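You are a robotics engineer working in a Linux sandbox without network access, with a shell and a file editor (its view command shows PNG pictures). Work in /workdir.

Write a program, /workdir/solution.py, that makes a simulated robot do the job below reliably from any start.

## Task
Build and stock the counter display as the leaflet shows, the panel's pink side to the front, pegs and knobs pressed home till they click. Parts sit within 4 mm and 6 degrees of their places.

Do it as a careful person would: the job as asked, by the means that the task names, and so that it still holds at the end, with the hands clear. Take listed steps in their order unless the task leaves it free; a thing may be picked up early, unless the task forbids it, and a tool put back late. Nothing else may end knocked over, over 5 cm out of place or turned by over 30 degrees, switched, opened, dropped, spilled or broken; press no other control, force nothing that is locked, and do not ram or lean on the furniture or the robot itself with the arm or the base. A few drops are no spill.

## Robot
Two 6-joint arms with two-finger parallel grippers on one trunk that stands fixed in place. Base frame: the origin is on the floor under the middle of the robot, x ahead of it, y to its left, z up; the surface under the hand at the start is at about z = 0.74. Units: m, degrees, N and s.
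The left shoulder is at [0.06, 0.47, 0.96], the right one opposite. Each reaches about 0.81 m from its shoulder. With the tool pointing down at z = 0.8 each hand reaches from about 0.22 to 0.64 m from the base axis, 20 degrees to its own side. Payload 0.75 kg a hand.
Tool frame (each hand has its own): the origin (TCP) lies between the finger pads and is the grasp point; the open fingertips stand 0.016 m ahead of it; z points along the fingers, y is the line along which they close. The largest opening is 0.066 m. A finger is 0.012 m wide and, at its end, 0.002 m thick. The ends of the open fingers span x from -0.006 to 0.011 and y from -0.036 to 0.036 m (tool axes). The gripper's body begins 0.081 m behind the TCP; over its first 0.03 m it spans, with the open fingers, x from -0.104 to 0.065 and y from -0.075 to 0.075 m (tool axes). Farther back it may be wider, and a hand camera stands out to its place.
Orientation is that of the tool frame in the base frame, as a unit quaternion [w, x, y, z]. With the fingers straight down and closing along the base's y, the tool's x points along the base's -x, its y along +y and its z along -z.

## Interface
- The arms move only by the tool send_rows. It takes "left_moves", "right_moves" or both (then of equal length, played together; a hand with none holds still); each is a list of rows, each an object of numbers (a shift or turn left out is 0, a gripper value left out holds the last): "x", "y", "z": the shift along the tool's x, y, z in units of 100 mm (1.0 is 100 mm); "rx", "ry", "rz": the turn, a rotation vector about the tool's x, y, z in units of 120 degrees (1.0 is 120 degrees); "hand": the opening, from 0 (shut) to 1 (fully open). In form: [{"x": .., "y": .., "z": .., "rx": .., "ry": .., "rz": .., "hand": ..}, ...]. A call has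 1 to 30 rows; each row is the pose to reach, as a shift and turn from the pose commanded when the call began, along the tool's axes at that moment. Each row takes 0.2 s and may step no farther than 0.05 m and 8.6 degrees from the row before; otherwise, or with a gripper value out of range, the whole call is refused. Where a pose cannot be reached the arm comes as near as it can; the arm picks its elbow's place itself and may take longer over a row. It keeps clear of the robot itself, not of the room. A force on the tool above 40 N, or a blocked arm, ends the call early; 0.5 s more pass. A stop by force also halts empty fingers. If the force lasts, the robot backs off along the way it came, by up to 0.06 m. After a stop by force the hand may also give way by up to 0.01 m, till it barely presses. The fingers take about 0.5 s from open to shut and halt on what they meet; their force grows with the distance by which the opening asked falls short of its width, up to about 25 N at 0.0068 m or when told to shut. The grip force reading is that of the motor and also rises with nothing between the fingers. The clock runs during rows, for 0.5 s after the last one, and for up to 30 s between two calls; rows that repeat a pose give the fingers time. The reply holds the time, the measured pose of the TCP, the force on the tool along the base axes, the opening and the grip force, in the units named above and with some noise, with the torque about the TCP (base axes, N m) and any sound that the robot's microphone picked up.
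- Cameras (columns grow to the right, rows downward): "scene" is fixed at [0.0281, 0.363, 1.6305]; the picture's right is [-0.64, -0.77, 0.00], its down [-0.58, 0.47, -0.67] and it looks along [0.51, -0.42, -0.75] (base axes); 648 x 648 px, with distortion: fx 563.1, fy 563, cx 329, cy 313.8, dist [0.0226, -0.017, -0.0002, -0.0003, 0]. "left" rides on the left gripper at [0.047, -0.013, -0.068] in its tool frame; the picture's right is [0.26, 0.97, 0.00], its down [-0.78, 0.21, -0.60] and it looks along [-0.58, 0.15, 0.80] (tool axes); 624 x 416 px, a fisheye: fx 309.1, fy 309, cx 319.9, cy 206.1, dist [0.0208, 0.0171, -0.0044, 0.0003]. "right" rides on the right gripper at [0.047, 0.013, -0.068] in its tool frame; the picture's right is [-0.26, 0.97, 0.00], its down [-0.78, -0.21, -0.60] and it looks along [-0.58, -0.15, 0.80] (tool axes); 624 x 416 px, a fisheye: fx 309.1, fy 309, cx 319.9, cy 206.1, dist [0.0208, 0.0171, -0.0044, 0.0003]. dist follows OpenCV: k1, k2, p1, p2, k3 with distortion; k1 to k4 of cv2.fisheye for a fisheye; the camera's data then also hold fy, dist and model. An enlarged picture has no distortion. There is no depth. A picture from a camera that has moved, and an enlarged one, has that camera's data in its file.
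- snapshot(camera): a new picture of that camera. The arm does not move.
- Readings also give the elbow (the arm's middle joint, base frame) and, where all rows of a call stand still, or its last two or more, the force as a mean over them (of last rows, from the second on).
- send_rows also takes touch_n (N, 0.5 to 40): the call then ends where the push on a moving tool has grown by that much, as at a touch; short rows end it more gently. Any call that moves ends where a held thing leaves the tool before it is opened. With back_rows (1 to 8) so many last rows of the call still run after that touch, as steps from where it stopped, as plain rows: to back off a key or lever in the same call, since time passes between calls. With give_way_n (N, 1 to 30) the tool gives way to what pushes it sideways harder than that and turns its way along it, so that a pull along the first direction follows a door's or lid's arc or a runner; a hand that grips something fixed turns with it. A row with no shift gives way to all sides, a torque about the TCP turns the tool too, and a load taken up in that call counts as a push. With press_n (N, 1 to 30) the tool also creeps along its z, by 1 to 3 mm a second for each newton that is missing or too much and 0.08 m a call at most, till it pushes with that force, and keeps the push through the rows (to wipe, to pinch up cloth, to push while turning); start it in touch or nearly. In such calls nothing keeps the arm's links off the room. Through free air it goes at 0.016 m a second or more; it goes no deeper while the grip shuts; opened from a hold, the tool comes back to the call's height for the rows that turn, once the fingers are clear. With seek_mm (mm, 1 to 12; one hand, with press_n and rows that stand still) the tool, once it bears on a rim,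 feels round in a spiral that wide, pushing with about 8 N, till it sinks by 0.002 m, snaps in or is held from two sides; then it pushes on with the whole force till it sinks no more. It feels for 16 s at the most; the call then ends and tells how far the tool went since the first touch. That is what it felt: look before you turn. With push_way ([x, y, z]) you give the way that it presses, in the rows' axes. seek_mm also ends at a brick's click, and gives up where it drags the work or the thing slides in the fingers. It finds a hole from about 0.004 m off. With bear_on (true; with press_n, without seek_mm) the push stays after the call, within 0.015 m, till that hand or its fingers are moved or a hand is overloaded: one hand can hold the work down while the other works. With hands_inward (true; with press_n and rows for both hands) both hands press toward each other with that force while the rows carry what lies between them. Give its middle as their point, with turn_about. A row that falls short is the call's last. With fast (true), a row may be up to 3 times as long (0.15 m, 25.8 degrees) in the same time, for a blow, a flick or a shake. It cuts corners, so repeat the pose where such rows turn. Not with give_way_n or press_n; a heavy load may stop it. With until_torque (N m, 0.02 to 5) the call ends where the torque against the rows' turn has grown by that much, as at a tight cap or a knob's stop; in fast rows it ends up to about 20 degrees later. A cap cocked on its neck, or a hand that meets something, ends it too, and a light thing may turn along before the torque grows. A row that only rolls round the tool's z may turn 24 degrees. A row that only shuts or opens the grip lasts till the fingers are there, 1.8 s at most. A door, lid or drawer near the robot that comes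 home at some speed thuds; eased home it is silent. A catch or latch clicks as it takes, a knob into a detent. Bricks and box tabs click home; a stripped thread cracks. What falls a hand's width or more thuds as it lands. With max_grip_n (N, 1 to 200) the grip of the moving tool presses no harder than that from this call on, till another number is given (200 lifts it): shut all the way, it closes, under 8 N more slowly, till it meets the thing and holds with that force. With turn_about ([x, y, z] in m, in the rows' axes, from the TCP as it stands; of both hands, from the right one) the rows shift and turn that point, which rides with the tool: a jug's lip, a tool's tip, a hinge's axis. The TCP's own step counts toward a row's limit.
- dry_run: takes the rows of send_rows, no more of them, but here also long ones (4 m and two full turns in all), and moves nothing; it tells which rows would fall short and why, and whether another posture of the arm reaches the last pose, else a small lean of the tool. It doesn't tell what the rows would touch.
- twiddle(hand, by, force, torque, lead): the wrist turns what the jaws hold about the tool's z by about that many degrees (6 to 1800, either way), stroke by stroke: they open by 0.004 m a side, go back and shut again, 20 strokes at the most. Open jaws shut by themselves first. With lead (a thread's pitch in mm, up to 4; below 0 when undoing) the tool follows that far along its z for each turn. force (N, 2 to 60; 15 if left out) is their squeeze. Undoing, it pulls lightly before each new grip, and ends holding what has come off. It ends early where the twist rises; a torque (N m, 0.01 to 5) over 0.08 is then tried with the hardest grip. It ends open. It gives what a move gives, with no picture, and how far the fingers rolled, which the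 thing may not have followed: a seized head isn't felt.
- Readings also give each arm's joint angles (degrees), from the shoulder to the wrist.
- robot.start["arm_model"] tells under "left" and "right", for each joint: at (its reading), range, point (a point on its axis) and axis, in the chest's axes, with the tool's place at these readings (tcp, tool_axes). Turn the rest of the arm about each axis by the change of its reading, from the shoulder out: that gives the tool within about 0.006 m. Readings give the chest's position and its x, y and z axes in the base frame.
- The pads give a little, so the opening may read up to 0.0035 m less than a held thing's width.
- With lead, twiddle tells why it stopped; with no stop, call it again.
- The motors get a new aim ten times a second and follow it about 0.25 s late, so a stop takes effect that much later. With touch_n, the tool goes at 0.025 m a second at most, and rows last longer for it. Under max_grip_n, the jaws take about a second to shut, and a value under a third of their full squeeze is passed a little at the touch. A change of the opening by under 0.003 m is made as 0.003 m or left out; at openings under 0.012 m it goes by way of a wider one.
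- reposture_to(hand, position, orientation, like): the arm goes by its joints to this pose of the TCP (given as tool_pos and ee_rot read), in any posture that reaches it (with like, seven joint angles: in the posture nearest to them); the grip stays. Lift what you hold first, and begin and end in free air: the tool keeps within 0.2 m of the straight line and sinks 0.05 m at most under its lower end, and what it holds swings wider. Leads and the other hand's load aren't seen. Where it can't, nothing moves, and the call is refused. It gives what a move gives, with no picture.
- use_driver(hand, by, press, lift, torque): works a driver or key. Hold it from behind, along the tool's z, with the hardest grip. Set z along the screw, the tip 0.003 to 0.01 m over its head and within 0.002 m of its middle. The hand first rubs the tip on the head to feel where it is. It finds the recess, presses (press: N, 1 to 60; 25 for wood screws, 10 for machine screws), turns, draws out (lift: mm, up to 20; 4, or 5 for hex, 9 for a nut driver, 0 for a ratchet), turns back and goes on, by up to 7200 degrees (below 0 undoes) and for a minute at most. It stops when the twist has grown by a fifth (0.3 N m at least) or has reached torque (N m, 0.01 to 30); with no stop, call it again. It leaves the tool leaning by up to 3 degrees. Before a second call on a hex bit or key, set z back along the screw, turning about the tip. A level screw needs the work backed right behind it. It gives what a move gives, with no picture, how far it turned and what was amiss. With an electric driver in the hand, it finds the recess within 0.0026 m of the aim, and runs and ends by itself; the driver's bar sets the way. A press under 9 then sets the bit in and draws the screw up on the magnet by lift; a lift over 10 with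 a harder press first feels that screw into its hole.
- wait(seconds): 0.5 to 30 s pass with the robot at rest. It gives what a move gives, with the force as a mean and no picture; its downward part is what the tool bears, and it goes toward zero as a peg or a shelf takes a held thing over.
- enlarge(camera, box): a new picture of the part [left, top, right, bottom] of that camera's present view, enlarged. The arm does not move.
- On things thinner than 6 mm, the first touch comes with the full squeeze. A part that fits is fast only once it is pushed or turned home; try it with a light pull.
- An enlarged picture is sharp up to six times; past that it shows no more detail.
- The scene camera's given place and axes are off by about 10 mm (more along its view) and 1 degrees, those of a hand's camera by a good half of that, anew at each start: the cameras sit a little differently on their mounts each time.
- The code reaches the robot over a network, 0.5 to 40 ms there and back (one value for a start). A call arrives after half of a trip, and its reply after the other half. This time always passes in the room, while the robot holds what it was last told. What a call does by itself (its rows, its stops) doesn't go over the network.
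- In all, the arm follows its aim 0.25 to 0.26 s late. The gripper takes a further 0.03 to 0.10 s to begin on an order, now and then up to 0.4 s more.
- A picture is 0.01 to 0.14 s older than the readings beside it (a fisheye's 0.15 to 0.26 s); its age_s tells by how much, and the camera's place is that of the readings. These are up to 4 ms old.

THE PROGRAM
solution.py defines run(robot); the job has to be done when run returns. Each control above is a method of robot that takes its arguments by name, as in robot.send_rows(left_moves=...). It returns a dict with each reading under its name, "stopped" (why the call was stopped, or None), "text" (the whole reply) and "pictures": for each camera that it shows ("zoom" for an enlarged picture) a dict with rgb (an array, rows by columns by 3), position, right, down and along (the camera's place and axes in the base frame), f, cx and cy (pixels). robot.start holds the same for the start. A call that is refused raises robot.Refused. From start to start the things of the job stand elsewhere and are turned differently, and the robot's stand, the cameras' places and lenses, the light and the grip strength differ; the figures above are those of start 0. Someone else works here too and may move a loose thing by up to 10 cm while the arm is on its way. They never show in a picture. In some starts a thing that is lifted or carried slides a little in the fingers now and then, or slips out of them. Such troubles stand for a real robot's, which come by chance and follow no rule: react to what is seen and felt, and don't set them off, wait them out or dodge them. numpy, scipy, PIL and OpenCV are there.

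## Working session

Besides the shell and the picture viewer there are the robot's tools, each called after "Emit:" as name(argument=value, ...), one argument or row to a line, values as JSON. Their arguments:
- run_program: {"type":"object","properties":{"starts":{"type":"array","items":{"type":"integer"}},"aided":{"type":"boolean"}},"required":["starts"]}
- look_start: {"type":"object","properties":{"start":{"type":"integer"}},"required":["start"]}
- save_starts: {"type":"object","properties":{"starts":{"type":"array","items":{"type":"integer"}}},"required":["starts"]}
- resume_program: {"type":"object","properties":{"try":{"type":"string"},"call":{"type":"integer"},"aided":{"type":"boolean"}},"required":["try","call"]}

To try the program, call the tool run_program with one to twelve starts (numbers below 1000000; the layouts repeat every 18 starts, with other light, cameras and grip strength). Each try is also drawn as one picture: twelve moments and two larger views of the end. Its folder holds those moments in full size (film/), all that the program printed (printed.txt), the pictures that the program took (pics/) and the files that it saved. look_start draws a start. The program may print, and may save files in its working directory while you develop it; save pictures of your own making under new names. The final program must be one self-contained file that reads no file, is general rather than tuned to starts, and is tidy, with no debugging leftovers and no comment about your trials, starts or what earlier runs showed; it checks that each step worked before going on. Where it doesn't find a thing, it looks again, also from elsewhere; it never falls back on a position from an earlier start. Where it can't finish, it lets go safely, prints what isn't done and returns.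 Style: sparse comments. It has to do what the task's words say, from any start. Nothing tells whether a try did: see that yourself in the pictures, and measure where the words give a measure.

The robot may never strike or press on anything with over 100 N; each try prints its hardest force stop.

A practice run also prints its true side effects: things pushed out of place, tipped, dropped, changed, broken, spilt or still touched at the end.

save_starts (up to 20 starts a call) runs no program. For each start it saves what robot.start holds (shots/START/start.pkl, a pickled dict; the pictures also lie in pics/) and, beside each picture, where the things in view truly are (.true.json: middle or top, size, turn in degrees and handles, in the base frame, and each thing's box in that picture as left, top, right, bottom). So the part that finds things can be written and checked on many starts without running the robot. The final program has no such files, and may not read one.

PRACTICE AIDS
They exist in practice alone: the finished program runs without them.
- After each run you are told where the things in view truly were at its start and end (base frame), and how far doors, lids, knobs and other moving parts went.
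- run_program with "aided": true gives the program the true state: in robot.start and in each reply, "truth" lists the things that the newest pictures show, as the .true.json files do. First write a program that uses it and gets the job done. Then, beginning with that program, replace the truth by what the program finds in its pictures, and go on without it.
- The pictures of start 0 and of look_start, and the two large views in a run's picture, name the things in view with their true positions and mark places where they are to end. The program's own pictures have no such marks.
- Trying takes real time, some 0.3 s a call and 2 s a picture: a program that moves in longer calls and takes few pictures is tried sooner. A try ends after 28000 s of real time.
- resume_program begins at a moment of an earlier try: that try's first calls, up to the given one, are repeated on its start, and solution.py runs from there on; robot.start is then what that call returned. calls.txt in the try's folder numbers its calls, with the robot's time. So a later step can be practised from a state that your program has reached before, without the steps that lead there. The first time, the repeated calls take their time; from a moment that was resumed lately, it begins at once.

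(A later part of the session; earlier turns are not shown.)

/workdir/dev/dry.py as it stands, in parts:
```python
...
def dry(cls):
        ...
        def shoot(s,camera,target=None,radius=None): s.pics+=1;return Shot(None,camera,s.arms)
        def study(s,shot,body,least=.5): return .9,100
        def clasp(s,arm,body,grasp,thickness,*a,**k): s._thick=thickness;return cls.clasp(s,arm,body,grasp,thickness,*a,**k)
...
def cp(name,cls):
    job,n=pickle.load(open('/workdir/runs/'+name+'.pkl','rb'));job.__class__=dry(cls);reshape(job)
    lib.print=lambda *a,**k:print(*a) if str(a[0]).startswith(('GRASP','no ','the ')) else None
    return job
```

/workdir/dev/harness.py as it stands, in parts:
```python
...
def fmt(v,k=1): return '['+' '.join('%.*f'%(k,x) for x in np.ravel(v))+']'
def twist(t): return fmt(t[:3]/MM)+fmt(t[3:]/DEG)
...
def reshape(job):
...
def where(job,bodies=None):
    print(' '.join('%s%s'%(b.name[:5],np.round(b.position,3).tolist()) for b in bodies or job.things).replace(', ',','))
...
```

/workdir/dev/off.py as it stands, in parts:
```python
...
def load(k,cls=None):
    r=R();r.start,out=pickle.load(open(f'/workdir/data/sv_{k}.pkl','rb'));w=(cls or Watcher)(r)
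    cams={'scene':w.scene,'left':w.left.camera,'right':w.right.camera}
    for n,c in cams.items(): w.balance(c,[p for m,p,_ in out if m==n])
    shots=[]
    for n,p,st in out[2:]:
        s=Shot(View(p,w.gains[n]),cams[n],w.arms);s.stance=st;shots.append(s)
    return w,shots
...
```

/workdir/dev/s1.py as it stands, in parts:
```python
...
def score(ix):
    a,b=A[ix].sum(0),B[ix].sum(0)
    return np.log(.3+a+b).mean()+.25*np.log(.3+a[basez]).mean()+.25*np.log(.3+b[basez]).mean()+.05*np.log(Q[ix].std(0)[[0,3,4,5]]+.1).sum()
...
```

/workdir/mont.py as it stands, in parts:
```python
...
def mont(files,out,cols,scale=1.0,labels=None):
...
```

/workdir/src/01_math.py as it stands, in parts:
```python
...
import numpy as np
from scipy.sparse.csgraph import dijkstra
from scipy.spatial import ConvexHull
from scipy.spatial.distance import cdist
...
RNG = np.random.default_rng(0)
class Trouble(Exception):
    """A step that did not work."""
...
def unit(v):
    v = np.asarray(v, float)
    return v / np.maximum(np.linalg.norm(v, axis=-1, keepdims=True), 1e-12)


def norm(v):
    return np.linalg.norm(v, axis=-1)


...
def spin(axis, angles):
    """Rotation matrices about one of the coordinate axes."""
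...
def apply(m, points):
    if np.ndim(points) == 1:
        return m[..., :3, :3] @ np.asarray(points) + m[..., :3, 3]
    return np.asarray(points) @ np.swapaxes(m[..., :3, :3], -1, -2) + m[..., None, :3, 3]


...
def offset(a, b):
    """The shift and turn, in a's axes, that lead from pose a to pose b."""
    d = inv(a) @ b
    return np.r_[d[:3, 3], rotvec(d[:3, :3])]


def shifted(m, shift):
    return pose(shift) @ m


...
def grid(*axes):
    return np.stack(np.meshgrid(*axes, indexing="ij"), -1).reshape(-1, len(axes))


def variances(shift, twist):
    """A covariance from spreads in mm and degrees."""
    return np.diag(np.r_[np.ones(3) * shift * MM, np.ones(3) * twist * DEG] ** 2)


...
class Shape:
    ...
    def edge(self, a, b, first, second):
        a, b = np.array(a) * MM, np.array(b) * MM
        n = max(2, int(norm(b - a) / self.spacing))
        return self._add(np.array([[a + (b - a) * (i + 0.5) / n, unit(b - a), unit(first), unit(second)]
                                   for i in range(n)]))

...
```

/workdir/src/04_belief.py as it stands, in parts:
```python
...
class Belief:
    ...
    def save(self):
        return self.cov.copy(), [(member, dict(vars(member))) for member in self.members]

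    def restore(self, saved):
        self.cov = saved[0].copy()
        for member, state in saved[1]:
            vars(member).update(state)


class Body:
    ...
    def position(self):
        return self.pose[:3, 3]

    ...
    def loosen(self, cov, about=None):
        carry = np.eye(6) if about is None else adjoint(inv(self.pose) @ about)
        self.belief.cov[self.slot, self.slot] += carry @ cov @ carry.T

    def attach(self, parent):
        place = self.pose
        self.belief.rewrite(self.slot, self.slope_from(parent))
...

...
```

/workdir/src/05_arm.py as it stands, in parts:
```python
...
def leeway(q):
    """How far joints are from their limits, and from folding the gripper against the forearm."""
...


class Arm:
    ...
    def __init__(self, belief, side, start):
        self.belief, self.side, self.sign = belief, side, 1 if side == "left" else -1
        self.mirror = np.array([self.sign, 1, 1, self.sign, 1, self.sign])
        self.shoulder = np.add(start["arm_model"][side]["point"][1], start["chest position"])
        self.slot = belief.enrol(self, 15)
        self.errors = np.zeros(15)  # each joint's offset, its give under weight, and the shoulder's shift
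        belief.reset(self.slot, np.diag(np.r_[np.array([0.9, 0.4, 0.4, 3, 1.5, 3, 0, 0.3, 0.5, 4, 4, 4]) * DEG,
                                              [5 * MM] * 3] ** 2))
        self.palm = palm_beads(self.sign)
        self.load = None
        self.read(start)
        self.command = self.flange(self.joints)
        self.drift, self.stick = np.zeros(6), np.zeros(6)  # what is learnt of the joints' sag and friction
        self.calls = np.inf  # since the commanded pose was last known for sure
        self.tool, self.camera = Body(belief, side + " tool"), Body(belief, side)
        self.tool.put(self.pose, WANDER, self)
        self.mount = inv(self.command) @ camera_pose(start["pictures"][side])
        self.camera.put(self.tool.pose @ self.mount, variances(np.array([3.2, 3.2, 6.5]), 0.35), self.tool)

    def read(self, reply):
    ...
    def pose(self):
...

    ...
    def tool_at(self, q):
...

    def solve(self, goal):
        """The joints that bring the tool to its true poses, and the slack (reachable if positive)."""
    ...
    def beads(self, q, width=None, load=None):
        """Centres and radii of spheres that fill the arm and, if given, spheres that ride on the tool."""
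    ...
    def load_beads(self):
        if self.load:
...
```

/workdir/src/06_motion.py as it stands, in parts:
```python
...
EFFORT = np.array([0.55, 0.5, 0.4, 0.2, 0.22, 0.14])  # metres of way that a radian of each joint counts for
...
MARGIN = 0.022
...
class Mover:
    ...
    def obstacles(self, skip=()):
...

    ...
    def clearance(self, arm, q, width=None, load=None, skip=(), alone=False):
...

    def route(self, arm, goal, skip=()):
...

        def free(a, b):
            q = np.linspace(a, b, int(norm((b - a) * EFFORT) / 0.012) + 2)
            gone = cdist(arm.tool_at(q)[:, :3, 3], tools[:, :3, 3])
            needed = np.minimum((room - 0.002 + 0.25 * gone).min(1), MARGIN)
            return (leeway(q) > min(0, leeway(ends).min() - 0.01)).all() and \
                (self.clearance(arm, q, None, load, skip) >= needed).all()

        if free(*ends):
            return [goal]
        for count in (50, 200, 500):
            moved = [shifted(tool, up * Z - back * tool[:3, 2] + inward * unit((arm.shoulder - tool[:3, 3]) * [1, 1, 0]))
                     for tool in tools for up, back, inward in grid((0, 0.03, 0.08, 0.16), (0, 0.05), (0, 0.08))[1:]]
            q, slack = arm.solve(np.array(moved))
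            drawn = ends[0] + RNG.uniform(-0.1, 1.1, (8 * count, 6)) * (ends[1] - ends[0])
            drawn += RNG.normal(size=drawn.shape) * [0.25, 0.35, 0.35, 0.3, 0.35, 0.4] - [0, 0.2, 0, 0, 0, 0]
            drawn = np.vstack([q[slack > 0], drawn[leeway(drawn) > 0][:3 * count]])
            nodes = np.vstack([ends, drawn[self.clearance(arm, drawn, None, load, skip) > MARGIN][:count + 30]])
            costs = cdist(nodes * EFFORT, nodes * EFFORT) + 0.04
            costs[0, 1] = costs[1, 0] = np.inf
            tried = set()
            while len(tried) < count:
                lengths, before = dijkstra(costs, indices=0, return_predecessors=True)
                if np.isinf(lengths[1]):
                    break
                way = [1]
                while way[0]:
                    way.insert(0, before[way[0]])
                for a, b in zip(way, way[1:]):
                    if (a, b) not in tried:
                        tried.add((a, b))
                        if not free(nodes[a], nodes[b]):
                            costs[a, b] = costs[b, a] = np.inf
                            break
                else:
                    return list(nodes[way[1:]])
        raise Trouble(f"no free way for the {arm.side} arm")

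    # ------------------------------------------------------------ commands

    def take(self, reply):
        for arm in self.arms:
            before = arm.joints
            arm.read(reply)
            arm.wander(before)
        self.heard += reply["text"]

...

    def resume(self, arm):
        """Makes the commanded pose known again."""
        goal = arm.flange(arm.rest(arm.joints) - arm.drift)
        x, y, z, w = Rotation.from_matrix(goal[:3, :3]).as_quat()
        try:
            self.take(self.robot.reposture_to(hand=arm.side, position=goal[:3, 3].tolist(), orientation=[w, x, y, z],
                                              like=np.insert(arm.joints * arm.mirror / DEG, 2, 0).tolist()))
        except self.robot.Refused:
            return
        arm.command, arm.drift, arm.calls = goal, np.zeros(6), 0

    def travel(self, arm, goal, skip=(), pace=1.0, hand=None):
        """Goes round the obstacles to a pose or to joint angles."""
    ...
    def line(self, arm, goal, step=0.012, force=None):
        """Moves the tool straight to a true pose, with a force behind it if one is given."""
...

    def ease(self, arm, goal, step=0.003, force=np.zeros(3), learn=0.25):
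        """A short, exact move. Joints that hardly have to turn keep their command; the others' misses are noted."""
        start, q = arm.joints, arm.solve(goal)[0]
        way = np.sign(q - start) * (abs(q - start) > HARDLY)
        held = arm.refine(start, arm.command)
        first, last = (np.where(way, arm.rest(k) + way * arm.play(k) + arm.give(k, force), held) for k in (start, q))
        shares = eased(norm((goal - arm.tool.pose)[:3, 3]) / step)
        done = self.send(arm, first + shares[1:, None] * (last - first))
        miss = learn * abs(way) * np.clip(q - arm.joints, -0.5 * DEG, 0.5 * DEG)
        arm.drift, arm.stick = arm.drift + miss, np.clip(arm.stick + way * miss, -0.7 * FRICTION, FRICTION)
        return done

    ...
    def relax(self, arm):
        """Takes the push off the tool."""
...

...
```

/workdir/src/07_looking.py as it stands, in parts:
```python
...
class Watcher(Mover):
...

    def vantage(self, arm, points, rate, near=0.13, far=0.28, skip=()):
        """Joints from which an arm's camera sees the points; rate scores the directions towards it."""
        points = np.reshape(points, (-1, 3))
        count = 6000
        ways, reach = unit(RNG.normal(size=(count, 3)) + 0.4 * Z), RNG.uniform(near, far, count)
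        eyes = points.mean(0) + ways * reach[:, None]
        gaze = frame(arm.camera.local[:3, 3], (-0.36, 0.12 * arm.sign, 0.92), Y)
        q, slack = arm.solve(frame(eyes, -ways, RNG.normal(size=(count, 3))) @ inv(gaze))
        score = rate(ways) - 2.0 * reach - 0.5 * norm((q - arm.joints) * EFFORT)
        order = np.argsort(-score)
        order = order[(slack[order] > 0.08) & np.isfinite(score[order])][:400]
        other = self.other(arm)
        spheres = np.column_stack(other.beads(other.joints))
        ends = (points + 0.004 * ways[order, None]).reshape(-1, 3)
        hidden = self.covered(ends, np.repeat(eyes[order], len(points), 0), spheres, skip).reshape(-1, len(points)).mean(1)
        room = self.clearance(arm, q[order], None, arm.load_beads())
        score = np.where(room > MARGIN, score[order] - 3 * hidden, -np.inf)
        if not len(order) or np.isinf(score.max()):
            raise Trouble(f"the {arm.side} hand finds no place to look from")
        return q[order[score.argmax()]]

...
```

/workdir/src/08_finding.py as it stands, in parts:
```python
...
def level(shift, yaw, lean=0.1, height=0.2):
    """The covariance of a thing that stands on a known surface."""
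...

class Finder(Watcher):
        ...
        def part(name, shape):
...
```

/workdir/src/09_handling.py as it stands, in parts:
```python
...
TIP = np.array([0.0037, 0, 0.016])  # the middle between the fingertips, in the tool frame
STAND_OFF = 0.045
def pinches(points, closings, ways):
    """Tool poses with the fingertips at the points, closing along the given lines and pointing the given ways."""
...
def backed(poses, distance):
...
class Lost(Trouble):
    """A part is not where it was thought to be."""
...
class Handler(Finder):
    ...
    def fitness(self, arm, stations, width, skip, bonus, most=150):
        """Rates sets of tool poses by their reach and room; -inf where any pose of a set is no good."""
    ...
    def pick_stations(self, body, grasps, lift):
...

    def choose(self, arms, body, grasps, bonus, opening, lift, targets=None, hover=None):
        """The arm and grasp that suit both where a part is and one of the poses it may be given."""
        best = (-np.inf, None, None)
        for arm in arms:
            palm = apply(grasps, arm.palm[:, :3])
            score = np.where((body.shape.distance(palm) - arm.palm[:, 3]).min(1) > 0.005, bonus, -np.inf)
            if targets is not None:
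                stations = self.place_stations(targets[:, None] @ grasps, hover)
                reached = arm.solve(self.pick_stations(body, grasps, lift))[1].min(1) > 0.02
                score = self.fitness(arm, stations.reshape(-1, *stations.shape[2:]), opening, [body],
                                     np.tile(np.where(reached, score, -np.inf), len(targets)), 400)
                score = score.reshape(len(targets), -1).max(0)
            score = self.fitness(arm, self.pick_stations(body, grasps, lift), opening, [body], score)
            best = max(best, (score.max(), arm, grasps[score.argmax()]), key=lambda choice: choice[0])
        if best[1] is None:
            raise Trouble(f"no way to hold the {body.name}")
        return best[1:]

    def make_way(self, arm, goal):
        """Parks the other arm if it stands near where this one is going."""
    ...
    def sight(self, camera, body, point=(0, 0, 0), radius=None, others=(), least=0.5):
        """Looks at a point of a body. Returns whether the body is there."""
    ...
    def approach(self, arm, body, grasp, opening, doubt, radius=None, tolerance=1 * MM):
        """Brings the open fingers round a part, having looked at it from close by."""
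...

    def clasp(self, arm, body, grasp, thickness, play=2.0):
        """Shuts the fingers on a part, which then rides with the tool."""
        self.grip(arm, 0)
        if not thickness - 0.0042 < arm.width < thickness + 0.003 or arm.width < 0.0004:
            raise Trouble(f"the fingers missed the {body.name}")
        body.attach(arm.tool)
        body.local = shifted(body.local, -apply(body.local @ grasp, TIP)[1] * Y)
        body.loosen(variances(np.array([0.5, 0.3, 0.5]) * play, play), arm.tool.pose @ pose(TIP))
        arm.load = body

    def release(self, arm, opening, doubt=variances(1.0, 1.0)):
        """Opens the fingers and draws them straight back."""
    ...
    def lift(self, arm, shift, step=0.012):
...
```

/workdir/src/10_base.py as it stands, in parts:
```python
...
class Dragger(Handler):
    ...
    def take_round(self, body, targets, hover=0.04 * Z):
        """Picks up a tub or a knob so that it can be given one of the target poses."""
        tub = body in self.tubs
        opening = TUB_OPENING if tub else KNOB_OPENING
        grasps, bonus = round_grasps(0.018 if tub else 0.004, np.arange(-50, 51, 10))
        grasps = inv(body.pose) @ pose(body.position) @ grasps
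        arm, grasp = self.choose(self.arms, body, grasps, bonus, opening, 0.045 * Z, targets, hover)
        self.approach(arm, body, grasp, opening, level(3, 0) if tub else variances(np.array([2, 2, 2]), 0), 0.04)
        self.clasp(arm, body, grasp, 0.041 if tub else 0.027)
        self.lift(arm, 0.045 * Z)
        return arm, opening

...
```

```bash
cd /workdir; cat > src/11_mating.py <<'EOF'

# ---------------------------------------------------------------- putting one part into another

class Fit:
    """How a part goes home, in mm: its pose there and the way in, both in the first host's frame; the travel
    from the first touch to home, and how much of it shows that the part has entered; the part's leading points."""

    def __init__(self, part, hosts, seat, way, depth, bite, *points):
        self.part, self.hosts, self.way = part, hosts, way
        self.seat = pose(seat[:3, 3] * MM, seat[:3, :3])
        self.depth, self.bite, self.points = depth * MM, bite * MM, np.array(points) * MM

    def frame(self):
        return self.hosts[0].pose

    @property
    def forward(self):
        return self.frame()[:3, :3] @ self.way

    @property
    def home(self):
        return self.frame() @ self.seat

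    def place(self, gap):
        """The part's pose in the room, `gap` short of the first touch."""
        return shifted(self.home, -(self.depth + gap) * self.forward)

    def tool(self, gap):
        return self.place(gap) @ inv(self.part.local)

    def mouths(self):
        return apply(self.place(0), self.points)

    def gaps(self):
        return (self.mouths() - apply(self.part.pose, self.points)) @ self.forward

    def aside(self):
        return apply(self.part.pose, self.points) - self.mouths() + np.outer(self.gaps(), self.forward)

    def short(self):
        """How far the part still is from home."""
        return self.gaps().max() + self.depth


class Grooves(Fit):
    """A fit between two posts, in the axes of the base, from the middle between the posts' tops."""

    def frame(self):
        first, second, base = (host.pose for host in self.hosts)
        along = second[:3, 3] - first[:3, 3]
        return frame((first + second)[:3, 3] / 2, base[:3, 2], np.cross(base[:3, 2], along))


class Fitter(Dragger):
    """Guides a held part home under the eyes of both hands."""

    def holder(self, part):
        return next((arm for arm in self.arms if arm.load is part), None)

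    def check_hold(self, arm):
        if arm.width < arm.held_width - 0.0035 or arm.width < 0.0003:
            part, arm.load = arm.load, None
            part.attach(None)
            raise Lost(part)

    def shake(self, arm, shift, twist):
        """Allows for the load having moved in the fingers."""
        self.check_hold(arm)
        arm.load.loosen(variances(np.array([1, 0.3, 1]) * shift, np.array([0.6, 1, 0.4]) * twist), arm.tool.pose @ pose(TIP))

    def spot(self, shot, body, doubts, about=None):
        """Fits a body to a shot, with more doubt each time that it isn't there."""
        before = self.belief.save()
        for doubt in doubts:
            body.loosen(doubt, about)
            found = self.study(shot, body, 0.55)
            if found is None or found[0] >= 0.55:
                return found is not None
            self.belief.restore(before)
        return False

    def present(self, arm, fit, gap, rate, near=0.12, far=0.22):
        """Holds the load before its place, and brings the other hand's camera to where it sees both."""
        other = self.other(arm)
        self.make_way(arm, fit.tool(gap))
        self.travel(arm, fit.tool(gap))
        self.check_hold(arm)
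        ahead = arm.solve(np.array([fit.tool(-fit.depth / 2), fit.tool(-fit.depth), backed(fit.tool(-fit.depth), STAND_OFF)]))[0]
        points = np.vstack([fit.mouths(), apply(fit.part.pose, fit.points)])
        for _ in range(2):
            self.travel(other, self.vantage(other, points, rate, near, far, ahead=ahead))
            shot = self.shoot(other.camera)
            if not self.spot(shot, self.base, (level(3, 1), level(20, 6))):
                raise Lost(self.base)
            for host in fit.hosts:
                host is self.base or self.study(shot, host)
            if self.spot(shot, fit.part, (variances(1.5, 2), variances(6, 8)), arm.tool.pose @ pose(TIP)):
                self.report(fit, "presented")
                return
            rate = functools.partial(lambda old, ways: old(ways) + RNG.normal(size=len(ways)), rate)
        raise Trouble(f"the {fit.part.name} is not to be seen in the hand")

    def compare(self, fit, cameras, radius=0.03):
        """Measures a part against its hosts in enlarged pictures of its leading points."""
        for camera, point in itertools.product(cameras, fit.points):
            gap = np.clip(fit.gaps().mean(), -fit.depth, 0.04)
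            shot = self.shoot(camera, apply(fit.place(max(gap, 0) / 2), point), radius + max(gap, 0) / 2)
            for body in (*fit.hosts, fit.part):
                self.study(shot, body, 0.45)
        self.report(fit, "seen")

    def report(self, fit, words):
        print("  >", words, fit.part.name, "aside", fmt(fit.aside() / MM), "gaps", fmt(fit.gaps() / MM), "sd", fmt(np.sqrt(np.diag(fit.part.doubt(fit.hosts[0], fit.points[0]))) / MM, 2), "tilt", fmt(offset(fit.place(0), fit.part.pose)[3:] / DEG))

    def enter(self, arm, fit, tolerance, cameras):
        """Leads the load into the mouth of its place, and tries again where it lands on the rim."""
        for attempt in range(8):
            if fit.gaps().min() > 0.016 or attempt:
                self.line(arm, fit.tool(0.012), 0.008)
            self.ease(arm, fit.tool(0.006))
            self.shake(arm, 0.2, 0.3)
            self.compare(fit, cameras)
            for gap in (0.0035, 0.002, 0.003, 0.002):
                self.ease(arm, fit.tool(gap))
                self.report(fit, "eased")
                if norm(fit.aside()).max() < tolerance:
                    break
            self.ease(arm, fit.tool(-min(fit.bite + 0.003, fit.depth)), 0.0015, learn=0)
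            self.report(fit, "pecked")
            self.shake(arm, 0.7, 0.7)
            self.compare(fit, cameras[:1])
            if fit.gaps().max() < -fit.bite:
                return
        raise Trouble(f"the {fit.part.name} does not go in")

    def drive(self, arm, fit, forces, cameras, close=1.0 * MM):
        """Slides an entered load home, and pushes harder each time that it stays short."""
        while fit.short() > 0.03:
            before = fit.short()
            self.line(arm, fit.tool(max(before - 0.045, 0.02) - fit.depth), 0.006)
            self.shake(arm, 0.7, 0.7)
            self.compare(fit, cameras[:1], 0.06)
            if fit.short() > before - 0.005:
                break
        for force in forces:
            self.ease(arm, fit.tool(-fit.depth - 0.001), 0.003, force * fit.forward, 0)
            self.report(fit, "pushed")
            self.shake(arm, 0.7, 0.7)
            self.compare(fit, cameras[:1], 0.05)
            if fit.short() < close:
                return
        raise Trouble(f"the {fit.part.name} does not go home")

    def leave(self, arm, fit, opening, doubt):
        """Lets go of a part at its place, and checks that it stays there."""
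        self.relax(arm)
        self.release(arm, opening, variances(1, 1))
        shot = self.shoot(self.other(arm).camera)
        seen = [self.study(shot, body) for body in (*fit.hosts, fit.part)][-1]
        miss = offset(fit.home, fit.part.pose)
        print("  > left", fit.part.name, seen, twist(miss))
        if not seen or seen[0] < 0.5:
            raise Lost(fit.part)
        if norm(miss[:3]) > 0.003 or norm(miss[3:]) > 4 * DEG:
            raise Trouble(f"the {fit.part.name} is not in its place")
        fit.part.put(fit.home, doubt, self.base)
EOF
cat > src/12_build.py <<'EOF'

# ---------------------------------------------------------------- building the display

POST_OPENING, SHEET_OPENING = 0.038, 0.036


def post_grasps():
    """Grasps from either side of a post, and a bonus for low ones across the plain faces."""
    height, tilt = grid(np.arange(-150, -9, 20), np.arange(-70, 71, 10) * DEG).T
    grasps, bonus = [], []
    for closing, along, lead, toll in ((Y, X, 3, 0), (X, Y, 7, 0.3)):
        ways = np.outer(np.sin(tilt), along) - np.outer(np.cos(tilt), Z)
        points = 3.85 * X + np.outer(height, Z) + np.outer(lead * np.sign(tilt), along)
        grasps.append(pinches(points * MM, closing, ways))
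        bonus.append(np.tile(-4 * MM * height - toll, 2))
    return np.concatenate(grasps), np.concatenate(bonus)


def sheet_grasps(depth):
    """Pinches on a sheet's top edge. Where the sheet is too far away, the fingers lean across it and it swings
    in line with them as it leaves its rack. Gives the grasps before and after that, and their bonus."""
    u, tilt, lean = grid((-10, 0, 10), np.arange(-60, 61, 5) * DEG, np.arange(0, 45, 2) * DEG).T
    ways = np.outer(np.sin(tilt), X) - np.outer(np.cos(tilt), Z)
    points = (np.outer(u, X) - depth * Z) * MM
    held = pinches(points, Y, ways)
    sine, cosine = np.sin(lean)[:, None], np.cos(lean)[:, None]
    closings = cosine * Y - sine * ways
    wedge = 0.005 * cosine + (depth * MM / np.cos(tilt)[:, None] + 0.005 * abs(np.tan(tilt))[:, None]) * sine
    taken = pinches(points - 0.0025 * Y + closings * wedge / 2, closings, cosine * ways + sine * Y)
    return taken, held, np.tile(-6 * lean - 0.5 * tilt ** 2 - 0.01 * abs(u), 2)


def from_height(height, toward=np.zeros(3)):
    """Rates the directions to a camera by their rise, and by how they agree with another one."""
    return lambda ways: ways @ toward - 6 * (ways[:, 2] - height) ** 2


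class Builder(Fitter):
    """The steps of the leaflet."""

    def stand_post(self, post, side):
        seat = pose((side * (SOCKET_U + TENON_X), SOCKET_V, POST_HEIGHT), spin(2, np.pi * (side > 0)))
        fit = Fit(post, [self.base], seat, -Z, TENON_LENGTH, 3.5, (TENON_X, 0, -POST_HEIGHT - TENON_LENGTH))
        arm = self.holder(post)
        if not arm:
            arm, grasp, _ = self.choose(self.arms, post, *post_grasps(), POST_OPENING, 0.05 * Z, fit.home[None], 0.05 * Z)
            self.approach(arm, post, grasp, POST_OPENING, level(2, 4, 0.5, 0.5))
            self.clasp(arm, post, grasp, 0.023)
            self.lift(arm, 0.05 * Z, 0.008)
        cameras = [self.other(arm).camera, arm.camera]
        self.present(arm, fit, 0.02, from_height(0.5))
        self.enter(arm, fit, 0.8 * MM, cameras)
        self.drive(arm, fit, (1, 4, 8), cameras)
        self.leave(arm, fit, POST_OPENING, variances(0.2, 0.15))

    def slide_sheet(self, sheet, bottom, height):
        seat = pose((0, 0, bottom + height - POST_HEIGHT))
        fit = Grooves(sheet, [*self.posts, self.base], seat, -Z, POST_HEIGHT - bottom, 4.5, (-136, 0, -height), (136, 0, -height))
        arm = self.holder(sheet)
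        if not arm:
            taken, held, bonus = sheet_grasps(13)
            arm, grasp, k = self.choose(self.arms, sheet, taken, bonus, SHEET_OPENING, 0.03 * Z - 0.01 * sheet.pose[:3, 1],
                                        fit.home[None], (fit.depth + 0.03) * Z, held)
            self.approach(arm, sheet, grasp, SHEET_OPENING, level(2, 0.5, 1.5, 0.5))
            self.clasp(arm, sheet, grasp, 0.005, 0.025)
            self.lift(arm, 0.03 * Z - 0.01 * sheet.pose[:3, 1], 0.004)
            sheet.local = inv(held[k])
            arm.held_width = arm.width
            self.shake(arm, 4, 6)
            self.sight(arm.camera, sheet)
        cameras = [self.other(arm).camera]
        self.present(arm, fit, 0.035, from_height(0.35, -self.base.pose[:3, 1]), 0.2, 0.3)
        self.enter(arm, fit, 1.0 * MM, cameras)
        self.drive(arm, fit, (1, 3, 6), cameras, 2 * MM)
        self.leave(arm, fit, 0.02, variances(0.4, 0.2))
EOF
python3 - <<'EOF'
p='/workdir/src/09_handling.py';s=open(p).read()
s=s.replace('''    def choose(self, arms, body, grasps, bonus, opening, lift, targets=None, hover=None):
        """The arm and grasp that suit both where a part is and one of the poses it may be given."""
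        best = (-np.inf, None, None)
        for arm in arms:
            palm = apply(grasps, arm.palm[:, :3])''','''    def choose(self, arms, body, grasps, bonus, opening, lift, targets=None, hover=None, held=None):
        """The arm and grasp (with its number) that suit both where a part is and one of the poses it may be given."""
        best, held = (-np.inf, None, None, None), grasps if held is None else held
        for arm in arms:
            palm = apply(held, arm.palm[:, :3])''')
s=s.replace("targets[:, None] @ grasps, hover)","targets[:, None] @ held, hover)")
s=s.replace("(score.max(), arm, grasps[score.argmax()]), key","(score.max(), arm, grasps[score.argmax()], score.argmax()), key")
s=s.replace('''            raise Trouble(f"no way to hold the {body.name}")
''','''            raise Trouble(f"no way to hold the {body.name}")
        print("GRASP", body.name, best[1].side, fmt(apply(best[2], TIP) / MM), "z", fmt(best[2][:3, 2], 2), "x", fmt(best[2][:3, 0], 2), round(best[0], 2))
''')
s=s.replace('''    def clasp(self, arm, body, grasp, thickness, play=2.0):''','''    def clasp(self, arm, body, grasp, thickness, more=0.003, play=2.0):''')
s=s.replace("< thickness + 0.003 or","< thickness + more or")
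s=s.replace("        arm.load = body\n","        arm.load, arm.held_width = body, arm.width\n")
open(p,'w').write(s)
p='/workdir/src/10_base.py';s=open(p).read()
s=s.replace("arm, grasp = self.choose(","arm, grasp, _ = self.choose(")
open(p,'w').write(s)
p='/workdir/src/05_arm.py';s=open(p).read()
s=s.replace("        self.load = None\n","        self.load, self.held_width = None, 0.0\n")
open(p,'w').write(s)
p='/workdir/src/06_motion.py';s=open(p).read()
s=s.replace("learn=0.25","learn=0.15")
open(p,'w').write(s)
p='/workdir/src/07_looking.py';s=open(p).read()
s=s.replace('''far=0.28, skip=()):
        """Joints from which an arm's camera sees the points; rate scores the directions towards it."""''','''far=0.28, skip=(), ahead=()):
        """Joints from which an arm's camera sees the points; rate scores the directions towards it.
        They keep clear of the other arm, also at the joints that lie ahead of that."""''')
s=s.replace('''        room = self.clearance(arm, q[order], None, arm.load_beads())
''','''        now, room = other.joints, np.inf
        for other.joints in (*ahead, now):
            room = np.minimum(room, self.clearance(arm, q[order], None, arm.load_beads()))
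''')
open(p,'w').write(s)
EOF
cat > dev/t1.py <<'EOF'
from dry import *
for name in ('020_start3/base','020_start6/base','020_start9/base'):
    w=cp(name,Builder);w.posts.sort(key=lambda p:-p.position[1])
    for f,*a in ((w.stand_post,w.posts[1],1),(w.stand_post,w.posts[0],-1),(w.slide_sheet,w.panel,0,131),(w.slide_sheet,w.header,131,50)):
        t0=time.time()
        try: f(*a);print('    ',fmt(w.left.joints/DEG,0),fmt(w.right.camera.position,2),round(time.time()-t0,1))
        except Trouble as e: print(e);break
EOF
python3 - <<'EOF'
p='/workdir/dev/dry.py';s=open(p).read()
s=s.replace("        def resume(","        def ease(s,arm,goal,*a,**k): arm.joints=arm.solve(goal)[0];s.calls+=1;return True\n        def resume(")
open(p,'w').write(s)
EOF
cd dev; python3 t1.py
```

```text
GRASP post left [0.9 0.0 -110.0] z [-0.87 0.00 -0.50] x [-0.50 0.00 0.87] 1.09
     [50 46 73 80 31 79] [0.36 -0.29 0.87] 0.9
GRASP post left [3.9 7.0 -150.0] z [0.00 0.87 -0.50] x [0.00 -0.50 -0.87] 1.1
no free way for the right arm
GRASP post left [0.9 0.0 -110.0] z [-0.87 0.00 -0.50] x [-0.50 0.00 0.87] 1.05
     [50 47 72 77 32 85] [0.41 -0.28 0.86] 0.8
GRASP post left [3.9 7.0 -150.0] z [0.00 0.87 -0.50] x [0.00 -0.50 -0.87] 1.1
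no free way for the right arm
GRASP post left [0.9 0.0 -110.0] z [-0.87 0.00 -0.50] x [-0.50 0.00 0.87] 1.02
     [50 47 71 76 33 83] [0.35 -0.28 0.87] 0.7
GRASP post left [3.9 7.0 -150.0] z [0.00 0.87 -0.50] x [0.00 -0.50 -0.87] 1.1
     [72 30 117 -88 56 141] [0.41 -0.05 0.90] 1.9
GRASP panel left [8.4 3.3 -10.7] z [0.52 0.44 -0.74] x [-0.82 0.00 -0.57] -3.67
no free way for the left arm
```

```bash
cd /workdir/dev; cat > t2.py <<'EOF'
from dry import *
def draw(w,arm,qs,name='a'):
    ims=[]
    for ax in ((0,1),(1,2),(0,2)):
        im=np.full((600,700,3),255,np.uint8);sc=600
        def P(p):
            p=np.asarray(p)
            if ax==(0,1): return np.round(np.stack([(.6-p[...,1])*sc,(.95-p[...,0])*sc],-1)).astype(np.int32)
            if ax==(1,2): return np.round(np.stack([(.6-p[...,1])*sc,(1.6-p[...,2])*sc],-1)).astype(np.int32)
            return np.round(np.stack([(p[...,0]+.1)*sc,(1.6-p[...,2])*sc],-1)).astype(np.int32)
        for sh,pl in w.obstacles():
            for so in sh.solids: cv2.polylines(im,[cv2.convexHull(P(apply(pl,so.corners)))],True,(0,0,0),1)
        for a,q,col in [(w.other(arm),w.other(arm).joints,(150,150,150))]+[(arm,q,c) for q,c in zip(qs,((255,0,0),(0,0,255),(0,160,0)))]:
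            c,r=a.beads(q,None,a.load_beads())
            for p,k in zip(P(c),r): cv2.circle(im,tuple(map(int,p)),max(1,int(k*sc)),col,1)
        ims.append(im)
    mont(ims,f'../v/{name}.png',3,.8)
class B(Builder):
    def route(s,arm,goal,skip=()):
        try: return Builder.route(s,arm,goal,skip)
        except Trouble:
            e=np.array([arm.joints,goal]);print(fmt(e/DEG,0),s.clearance(arm,e,None,arm.load_beads()),leeway(e)/DEG);draw(s,arm,e,s.tag);raise
if __name__=='__main__':
  for name,tag in (('020_start3/base','a'),('020_start9/base','b')):
    w=cp(name,B);w.posts.sort(key=lambda p:-p.position[1]);w.tag=tag
    for f,*a in ((w.stand_post,w.posts[1],1),(w.stand_post,w.posts[0],-1),(w.slide_sheet,w.panel,0,131),(w.slide_sheet,w.header,131,50)):
        t0=time.time()
        try: f(*a);print('    ',fmt(w.left.joints/DEG,0),fmt(w.right.camera.position,2),round(time.time()-t0,1))
        except Trouble as e: print(e);break
  mont(['../v/a.png','../v/b.png'],'../v/c.png',1)
EOF
python3 t2.py
```

```text
GRASP post left [0.9 0.0 -110.0] z [-0.87 0.00 -0.50] x [-0.50 0.00 0.87] 1.09
     [50 46 73 80 31 79] [0.36 -0.29 0.87] 0.8
GRASP post left [3.9 7.0 -150.0] z [0.00 0.87 -0.50] x [0.00 -0.50 -0.87] 1.1
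[-23 16 124 -67 33 100 -52 35 107 -150 31 -46] [0.0352 0.0251] [23.4872 14.9558]
no free way for the right arm
GRASP post left [0.9 0.0 -110.0] z [-0.87 0.00 -0.50] x [-0.50 0.00 0.87] 1.02
     [50 47 71 76 33 83] [0.35 -0.28 0.87] 0.7
GRASP post left [3.9 7.0 -150.0] z [0.00 0.87 -0.50] x [0.00 -0.50 -0.87] 1.1
[-26 18 123 -64 35 91 -46 52 55 -40 62 44] [0.0278 0.0223] [25.1494 16.3217]
no free way for the right arm
```

View /workdir/v/c.png

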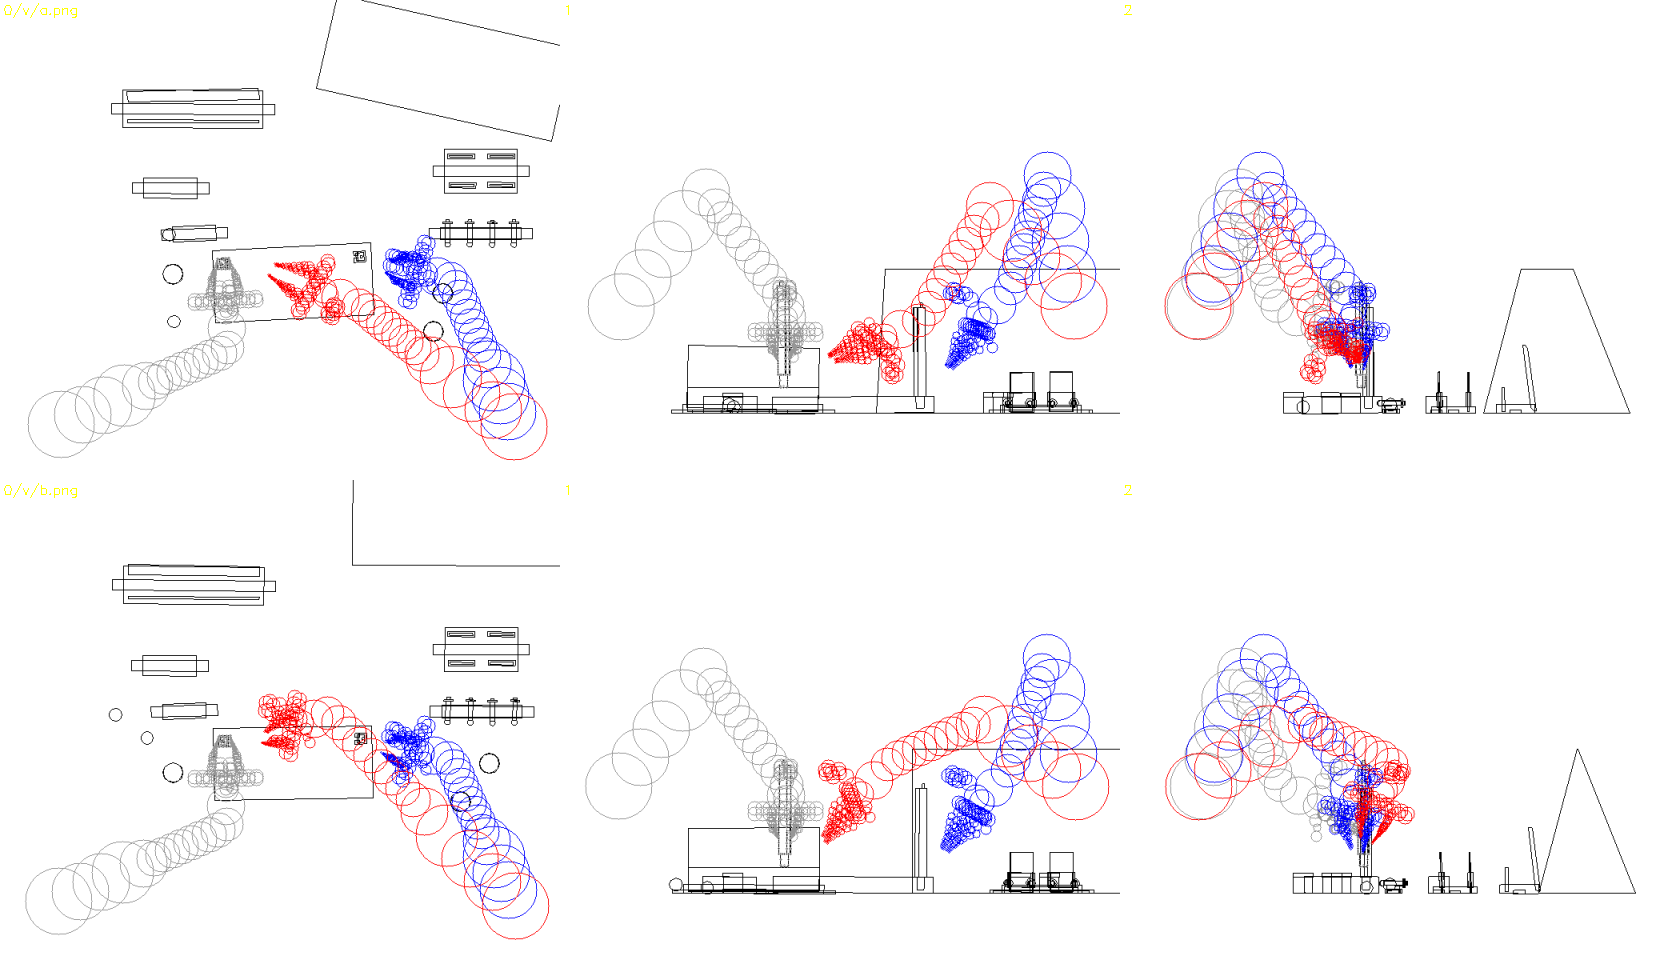

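```bash
cd /workdir; python3 - <<'EOF'
p='/workdir/src/06_motion.py';s=open(p).read()
s=s.replace("grid((0, 0.03, 0.08, 0.16), (0, 0.05), (0, 0.08))[1:]]","grid((0, 0.03, 0.08, 0.16, 0.26), (0, 0.06), (0, 0.1))[1:]]")
s=s.replace('''            drawn = np.vstack([q[slack > 0], drawn''','''            raised = (ends[:, None] - grid((0, 0.15, 0.35, 0.6), (0, 0.25, 0.5)) @ np.eye(6)[1:3]).reshape(-1, 6)
            drawn = np.vstack([q[slack > 0], raised[leeway(raised) > 0], drawn''')
s=s.replace("[:count + 30]])","[:count + 60]])")
s=s.replace('''                            costs[a, b] = costs[b, a] = np.inf
''','''                            costs[a, b] = costs[b, a] = np.inf
                            costs[[a, b]] += 0.03
''')
open(p,'w').write(s)
p='/workdir/src/07_looking.py';s=open(p).read()
s=s.replace("score[order] - 3 * hidden, -np.inf)","score[order] - 3 * hidden + 20 * room, -np.inf)")
open(p,'w').write(s)
EOF
cd dev; sed -i "s/(('020_start3\/base','a'),('020_start9\/base','b'))/(('020_start3\/base','a'),('020_start6\/base','a'),('020_start9\/base','b'))/" t2.py; python3 t2.py
```

```text
GRASP post left [0.9 0.0 -110.0] z [-0.87 0.00 -0.50] x [-0.50 0.00 0.87] 1.09
     [50 46 73 80 31 79] [0.35 -0.30 0.88] 1.0
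GRASP post left [3.9 7.0 -150.0] z [0.00 0.87 -0.50] x [0.00 -0.50 -0.87] 1.1
     [71 30 117 -85 56 140] [0.40 -0.06 0.87] 10.3
GRASP panel left [8.5 3.2 -10.9] z [0.52 0.41 -0.75] x [-0.82 -0.00 -0.57] -3.22
     [46 27 81 31 46 -58] [0.19 -0.02 1.05] 1.9
GRASP header left [-10.7 2.2 -11.8] z [0.48 0.28 -0.83] x [-0.87 0.00 -0.50] -1.72
     [46 24 74 22 58 -50] [0.24 -0.11 1.05] 0.5
GRASP post left [0.9 0.0 -110.0] z [-0.87 0.00 -0.50] x [-0.50 0.00 0.87] 1.05
     [50 47 72 77 32 85] [0.35 -0.31 0.89] 0.8
GRASP post left [3.9 7.0 -150.0] z [0.00 0.87 -0.50] x [0.00 -0.50 -0.87] 1.1
     [72 30 115 -86 57 143] [0.43 -0.03 0.90] 6.2
GRASP panel left [7.8 3.7 -9.9] z [0.49 0.53 -0.69] x [-0.82 0.00 -0.57] -4.22
[72 30 115 -86 57 143 17 52 48 28 40 -78] [0.0188 0.0274] [27.463  15.8685]
no free way for the left arm
GRASP post left [0.9 0.0 -110.0] z [-0.87 0.00 -0.50] x [-0.50 0.00 0.87] 1.02
     [50 47 71 76 33 83] [0.36 -0.32 0.89] 0.8
GRASP post left [3.9 7.0 -150.0] z [0.00 0.87 -0.50] x [0.00 -0.50 -0.87] 1.1
[50 47 71 76 33 83 -2 40 96 71 64 -131] [0.0217 0.0188] [20.5878 27.8997]
no free way for the left arm
```

View /workdir/v/c.png

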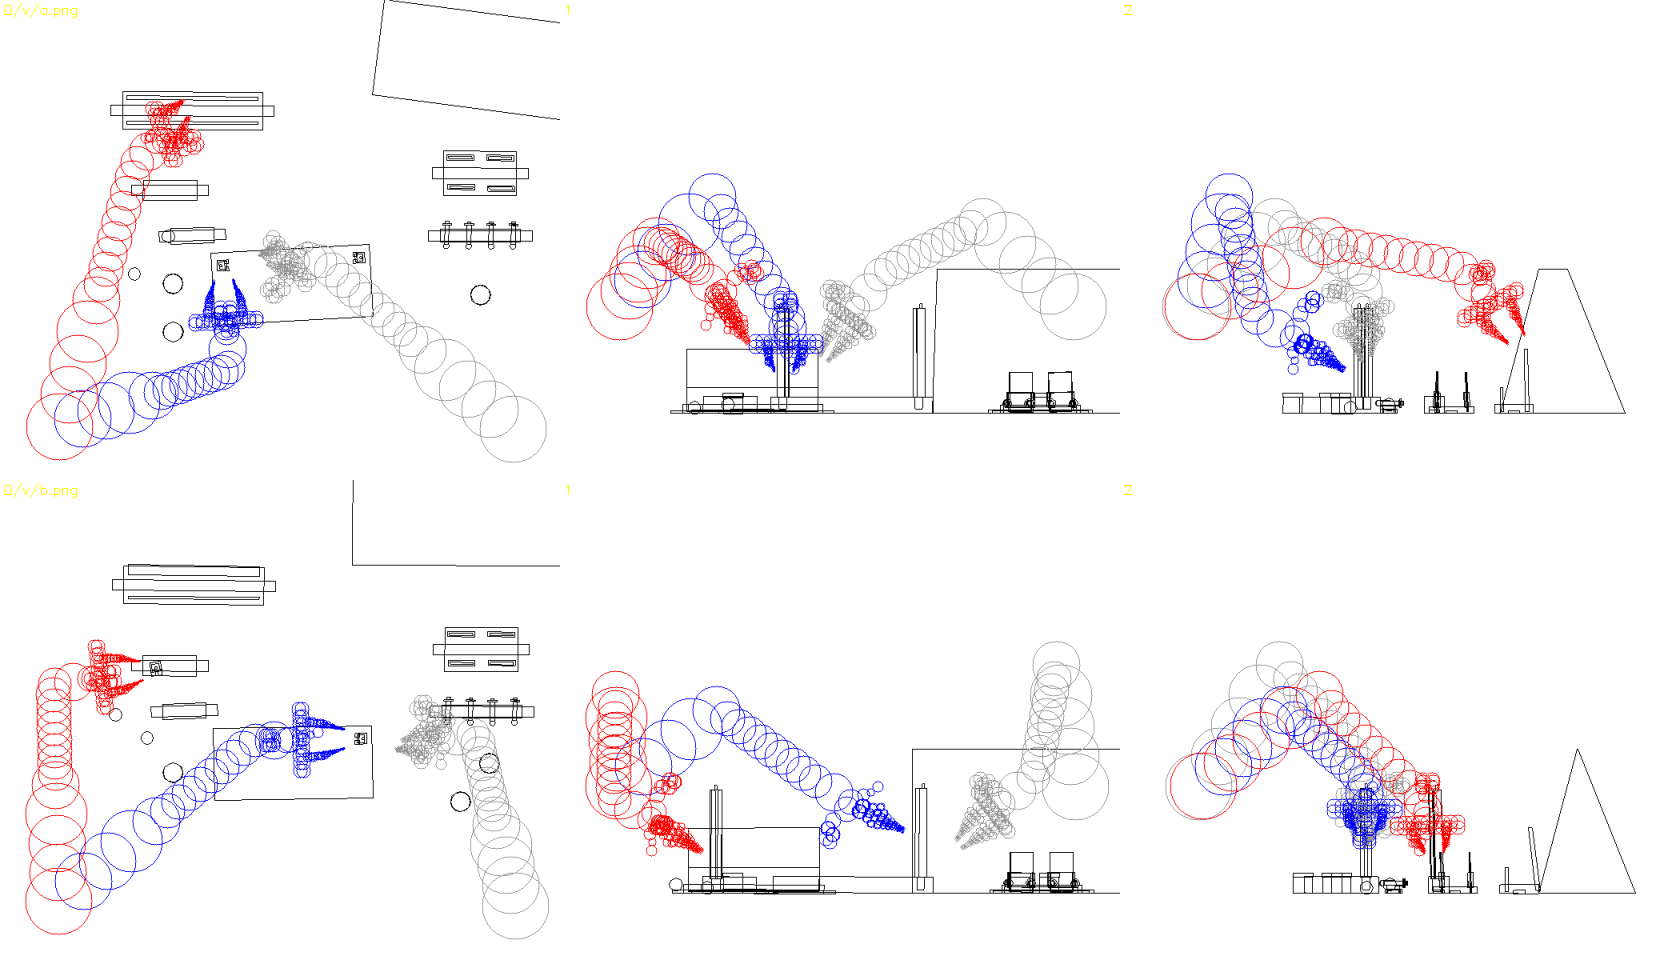

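```bash
cd /workdir; python3 - <<'EOF'
p='/workdir/src/06_motion.py';s=open(p).read()
a=s.index('        def free(a, b):');b=s.index('    # ------------------------------------------------------------ commands')
s=s[:a]+'''        def reach(a, b):
            """How far the straight way from a to b is free."""
            q = np.linspace(a, b, int(norm((b - a) * EFFORT) / 0.012) + 2)
            gone = cdist(arm.tool_at(q)[:, :3, 3], tools[:, :3, 3])
            needed = np.minimum((room - 0.002 + 0.25 * gone).min(1), MARGIN)
            free = (leeway(q) > min(0, leeway(ends).min() - 0.01)) & (self.clearance(arm, q, None, load, skip) >= needed)
            return b if free.all() else q[max(0, int(0.8 * (free.argmin() - 1)))]

        def grow(tree, towards):
            nearest = tree[norm((np.array([way[-1] for way in tree]) - towards) * EFFORT).argmin()]
            tree.append(nearest + [reach(nearest[-1], towards)])
            return tree[-1]

        def length(way):
            return norm(np.diff(way, axis=0) * EFFORT).sum() + 0.05 * len(way)

        if reach(ends[0], goal) is goal:
            return [goal]
        trees, found = [[[ends[0]]], [[ends[1]]]], []
        for k in range(500):
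            up, back, inward = RNG.uniform(0, (0.25, 0.1, 0.1)) * RNG.uniform(0.2, 1)
            tool = tools[k % 2]
            aside = shifted(tool, up * Z - back * tool[:3, 2] + inward * unit((arm.shoulder - tool[:3, 3]) * [1, 1, 0]))
            drawn = ends[0] + RNG.uniform(0, 1, 6) * (ends[1] - ends[0]) + RNG.normal(size=6) * 0.3 - (0, 0.3, 0.1, 0, 0, 0)
            first = grow(trees[k % 2], arm.solve(aside)[0] if k < 8 or k % 6 < 2 else drawn)
            second = grow(trees[1 - k % 2], first[-1])
            if second[-1] is first[-1]:
                found.append((first + second[-2::-1])[::1 - 2 * (k % 2)])
            if found and k > 16:
                break
        else:
            raise Trouble(f"no free way for the {arm.side} arm")
        way = min(found, key=length)
        for _ in range(12 * len(way)):
            i, j = np.sort(RNG.choice(len(way) - 1, 2, replace=False)) if len(way) > 2 else (0, 0)
            a, b = (way[k] + share * (way[k + 1] - way[k]) for k, share in ((i, RNG.choice((0, 0, 0.5))), (j, RNG.choice((1, 1, 0.5)))))
            shorter = [corner for corner, _ in itertools.groupby(map(tuple, np.round(way[:i + 1] + [a, b] + way[j + 1:], 9)))]
            if length(shorter) < length(way) - 1e-6 and reach(a, b) is b:
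                way = list(np.array(shorter))
        return way[1:]

'''+s[b:]
open(p,'w').write(s)
p='/workdir/src/01_math.py';s=open(p).read()
s=s.replace("from scipy.sparse.csgraph import dijkstra\n","")
open(p,'w').write(s)
p='/workdir/src/09_handling.py';s=open(p).read()
s=s.replace('''                reached = arm.solve(self.pick_stations(body, grasps, lift))[1].min(1) > 0.02
                score = self.fitness(arm, stations.reshape(-1, *stations.shape[2:]), opening, [body],
                                     np.tile(np.where(reached, score, -np.inf), len(targets)), 400)
''','''                q, slack = arm.solve(self.pick_stations(body, grasps, lift))
                swing = abs(arm.solve(stations[:, :, 0])[0] - q[:, -1])[..., 3:].sum(-1)
                score = self.fitness(arm, stations.reshape(-1, *stations.shape[2:]), opening, [body],
                                     (np.where(slack.min(1) > 0.02, score, -np.inf) - 0.12 * swing).ravel(), 400)
''')
open(p,'w').write(s)
EOF
cd dev; python3 - <<'EOF'
s=open('t2.py').read()
s=s.replace("try: return Builder.route(s,arm,goal,skip)","try:\n            t0=time.time();w=Builder.route(s,arm,goal,skip);print('       route',arm.side,len(w),round(norm(np.diff([arm.joints]+w,axis=0)*EFFORT).sum(),2),round(norm((goal-arm.joints)*EFFORT),2),round(time.time()-t0,1)) if len(w)>1 else 0;return w")
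open('t2.py','w').write(s)
EOF
python3 t2.py
```

```text
GRASP post left [0.9 0.0 -70.0] z [-0.77 0.00 -0.64] x [0.64 0.00 -0.77] 0.45
       route left 3 1.06 0.96 0.6
       route left 3 0.7 0.68 0.7
     [51 44 60 44 38 -62] [0.39 -0.31 0.88] 1.7
GRASP post left [0.9 0.0 -70.0] z [-0.34 0.00 -0.94] x [-0.94 0.00 0.34] 0.75
[51 44 60 44 38 -62 26 20 89 -12 52 -150] [0.0165 0.0081] [23.7869 19.7719]
no free way for the left arm
GRASP post left [0.9 0.0 -90.0] z [-0.77 0.00 -0.64] x [0.64 0.00 -0.77] 0.39
       route left 2 0.33 0.33 0.3
       route left 3 0.73 0.69 0.5
     [52 47 59 43 38 -60] [0.40 -0.32 0.89] 1.2
GRASP post left [0.9 0.0 -70.0] z [-0.17 0.00 -0.98] x [-0.98 0.00 0.17] 0.75
[52 47 59 43 38 -60 24 28 73 -5 69 -153] [0.0165 0.0081] [21.1063 16.508 ]
no free way for the left arm
GRASP post left [0.9 0.0 -110.0] z [-0.87 0.00 -0.50] x [-0.50 0.00 0.87] 0.34
       route left 4 0.88 0.62 0.4
       route left 2 0.83 0.77 1.0
     [50 47 71 76 33 83] [0.42 -0.33 0.90] 1.9
GRASP post left [0.9 0.0 -70.0] z [-0.17 0.00 -0.98] x [-0.98 0.00 0.17] 0.81
[50 47 71 76 33 83 26 26 76 -9 68 -143] [0.0217 0.0081] [20.5878 27.1029]
no free way for the left arm
```

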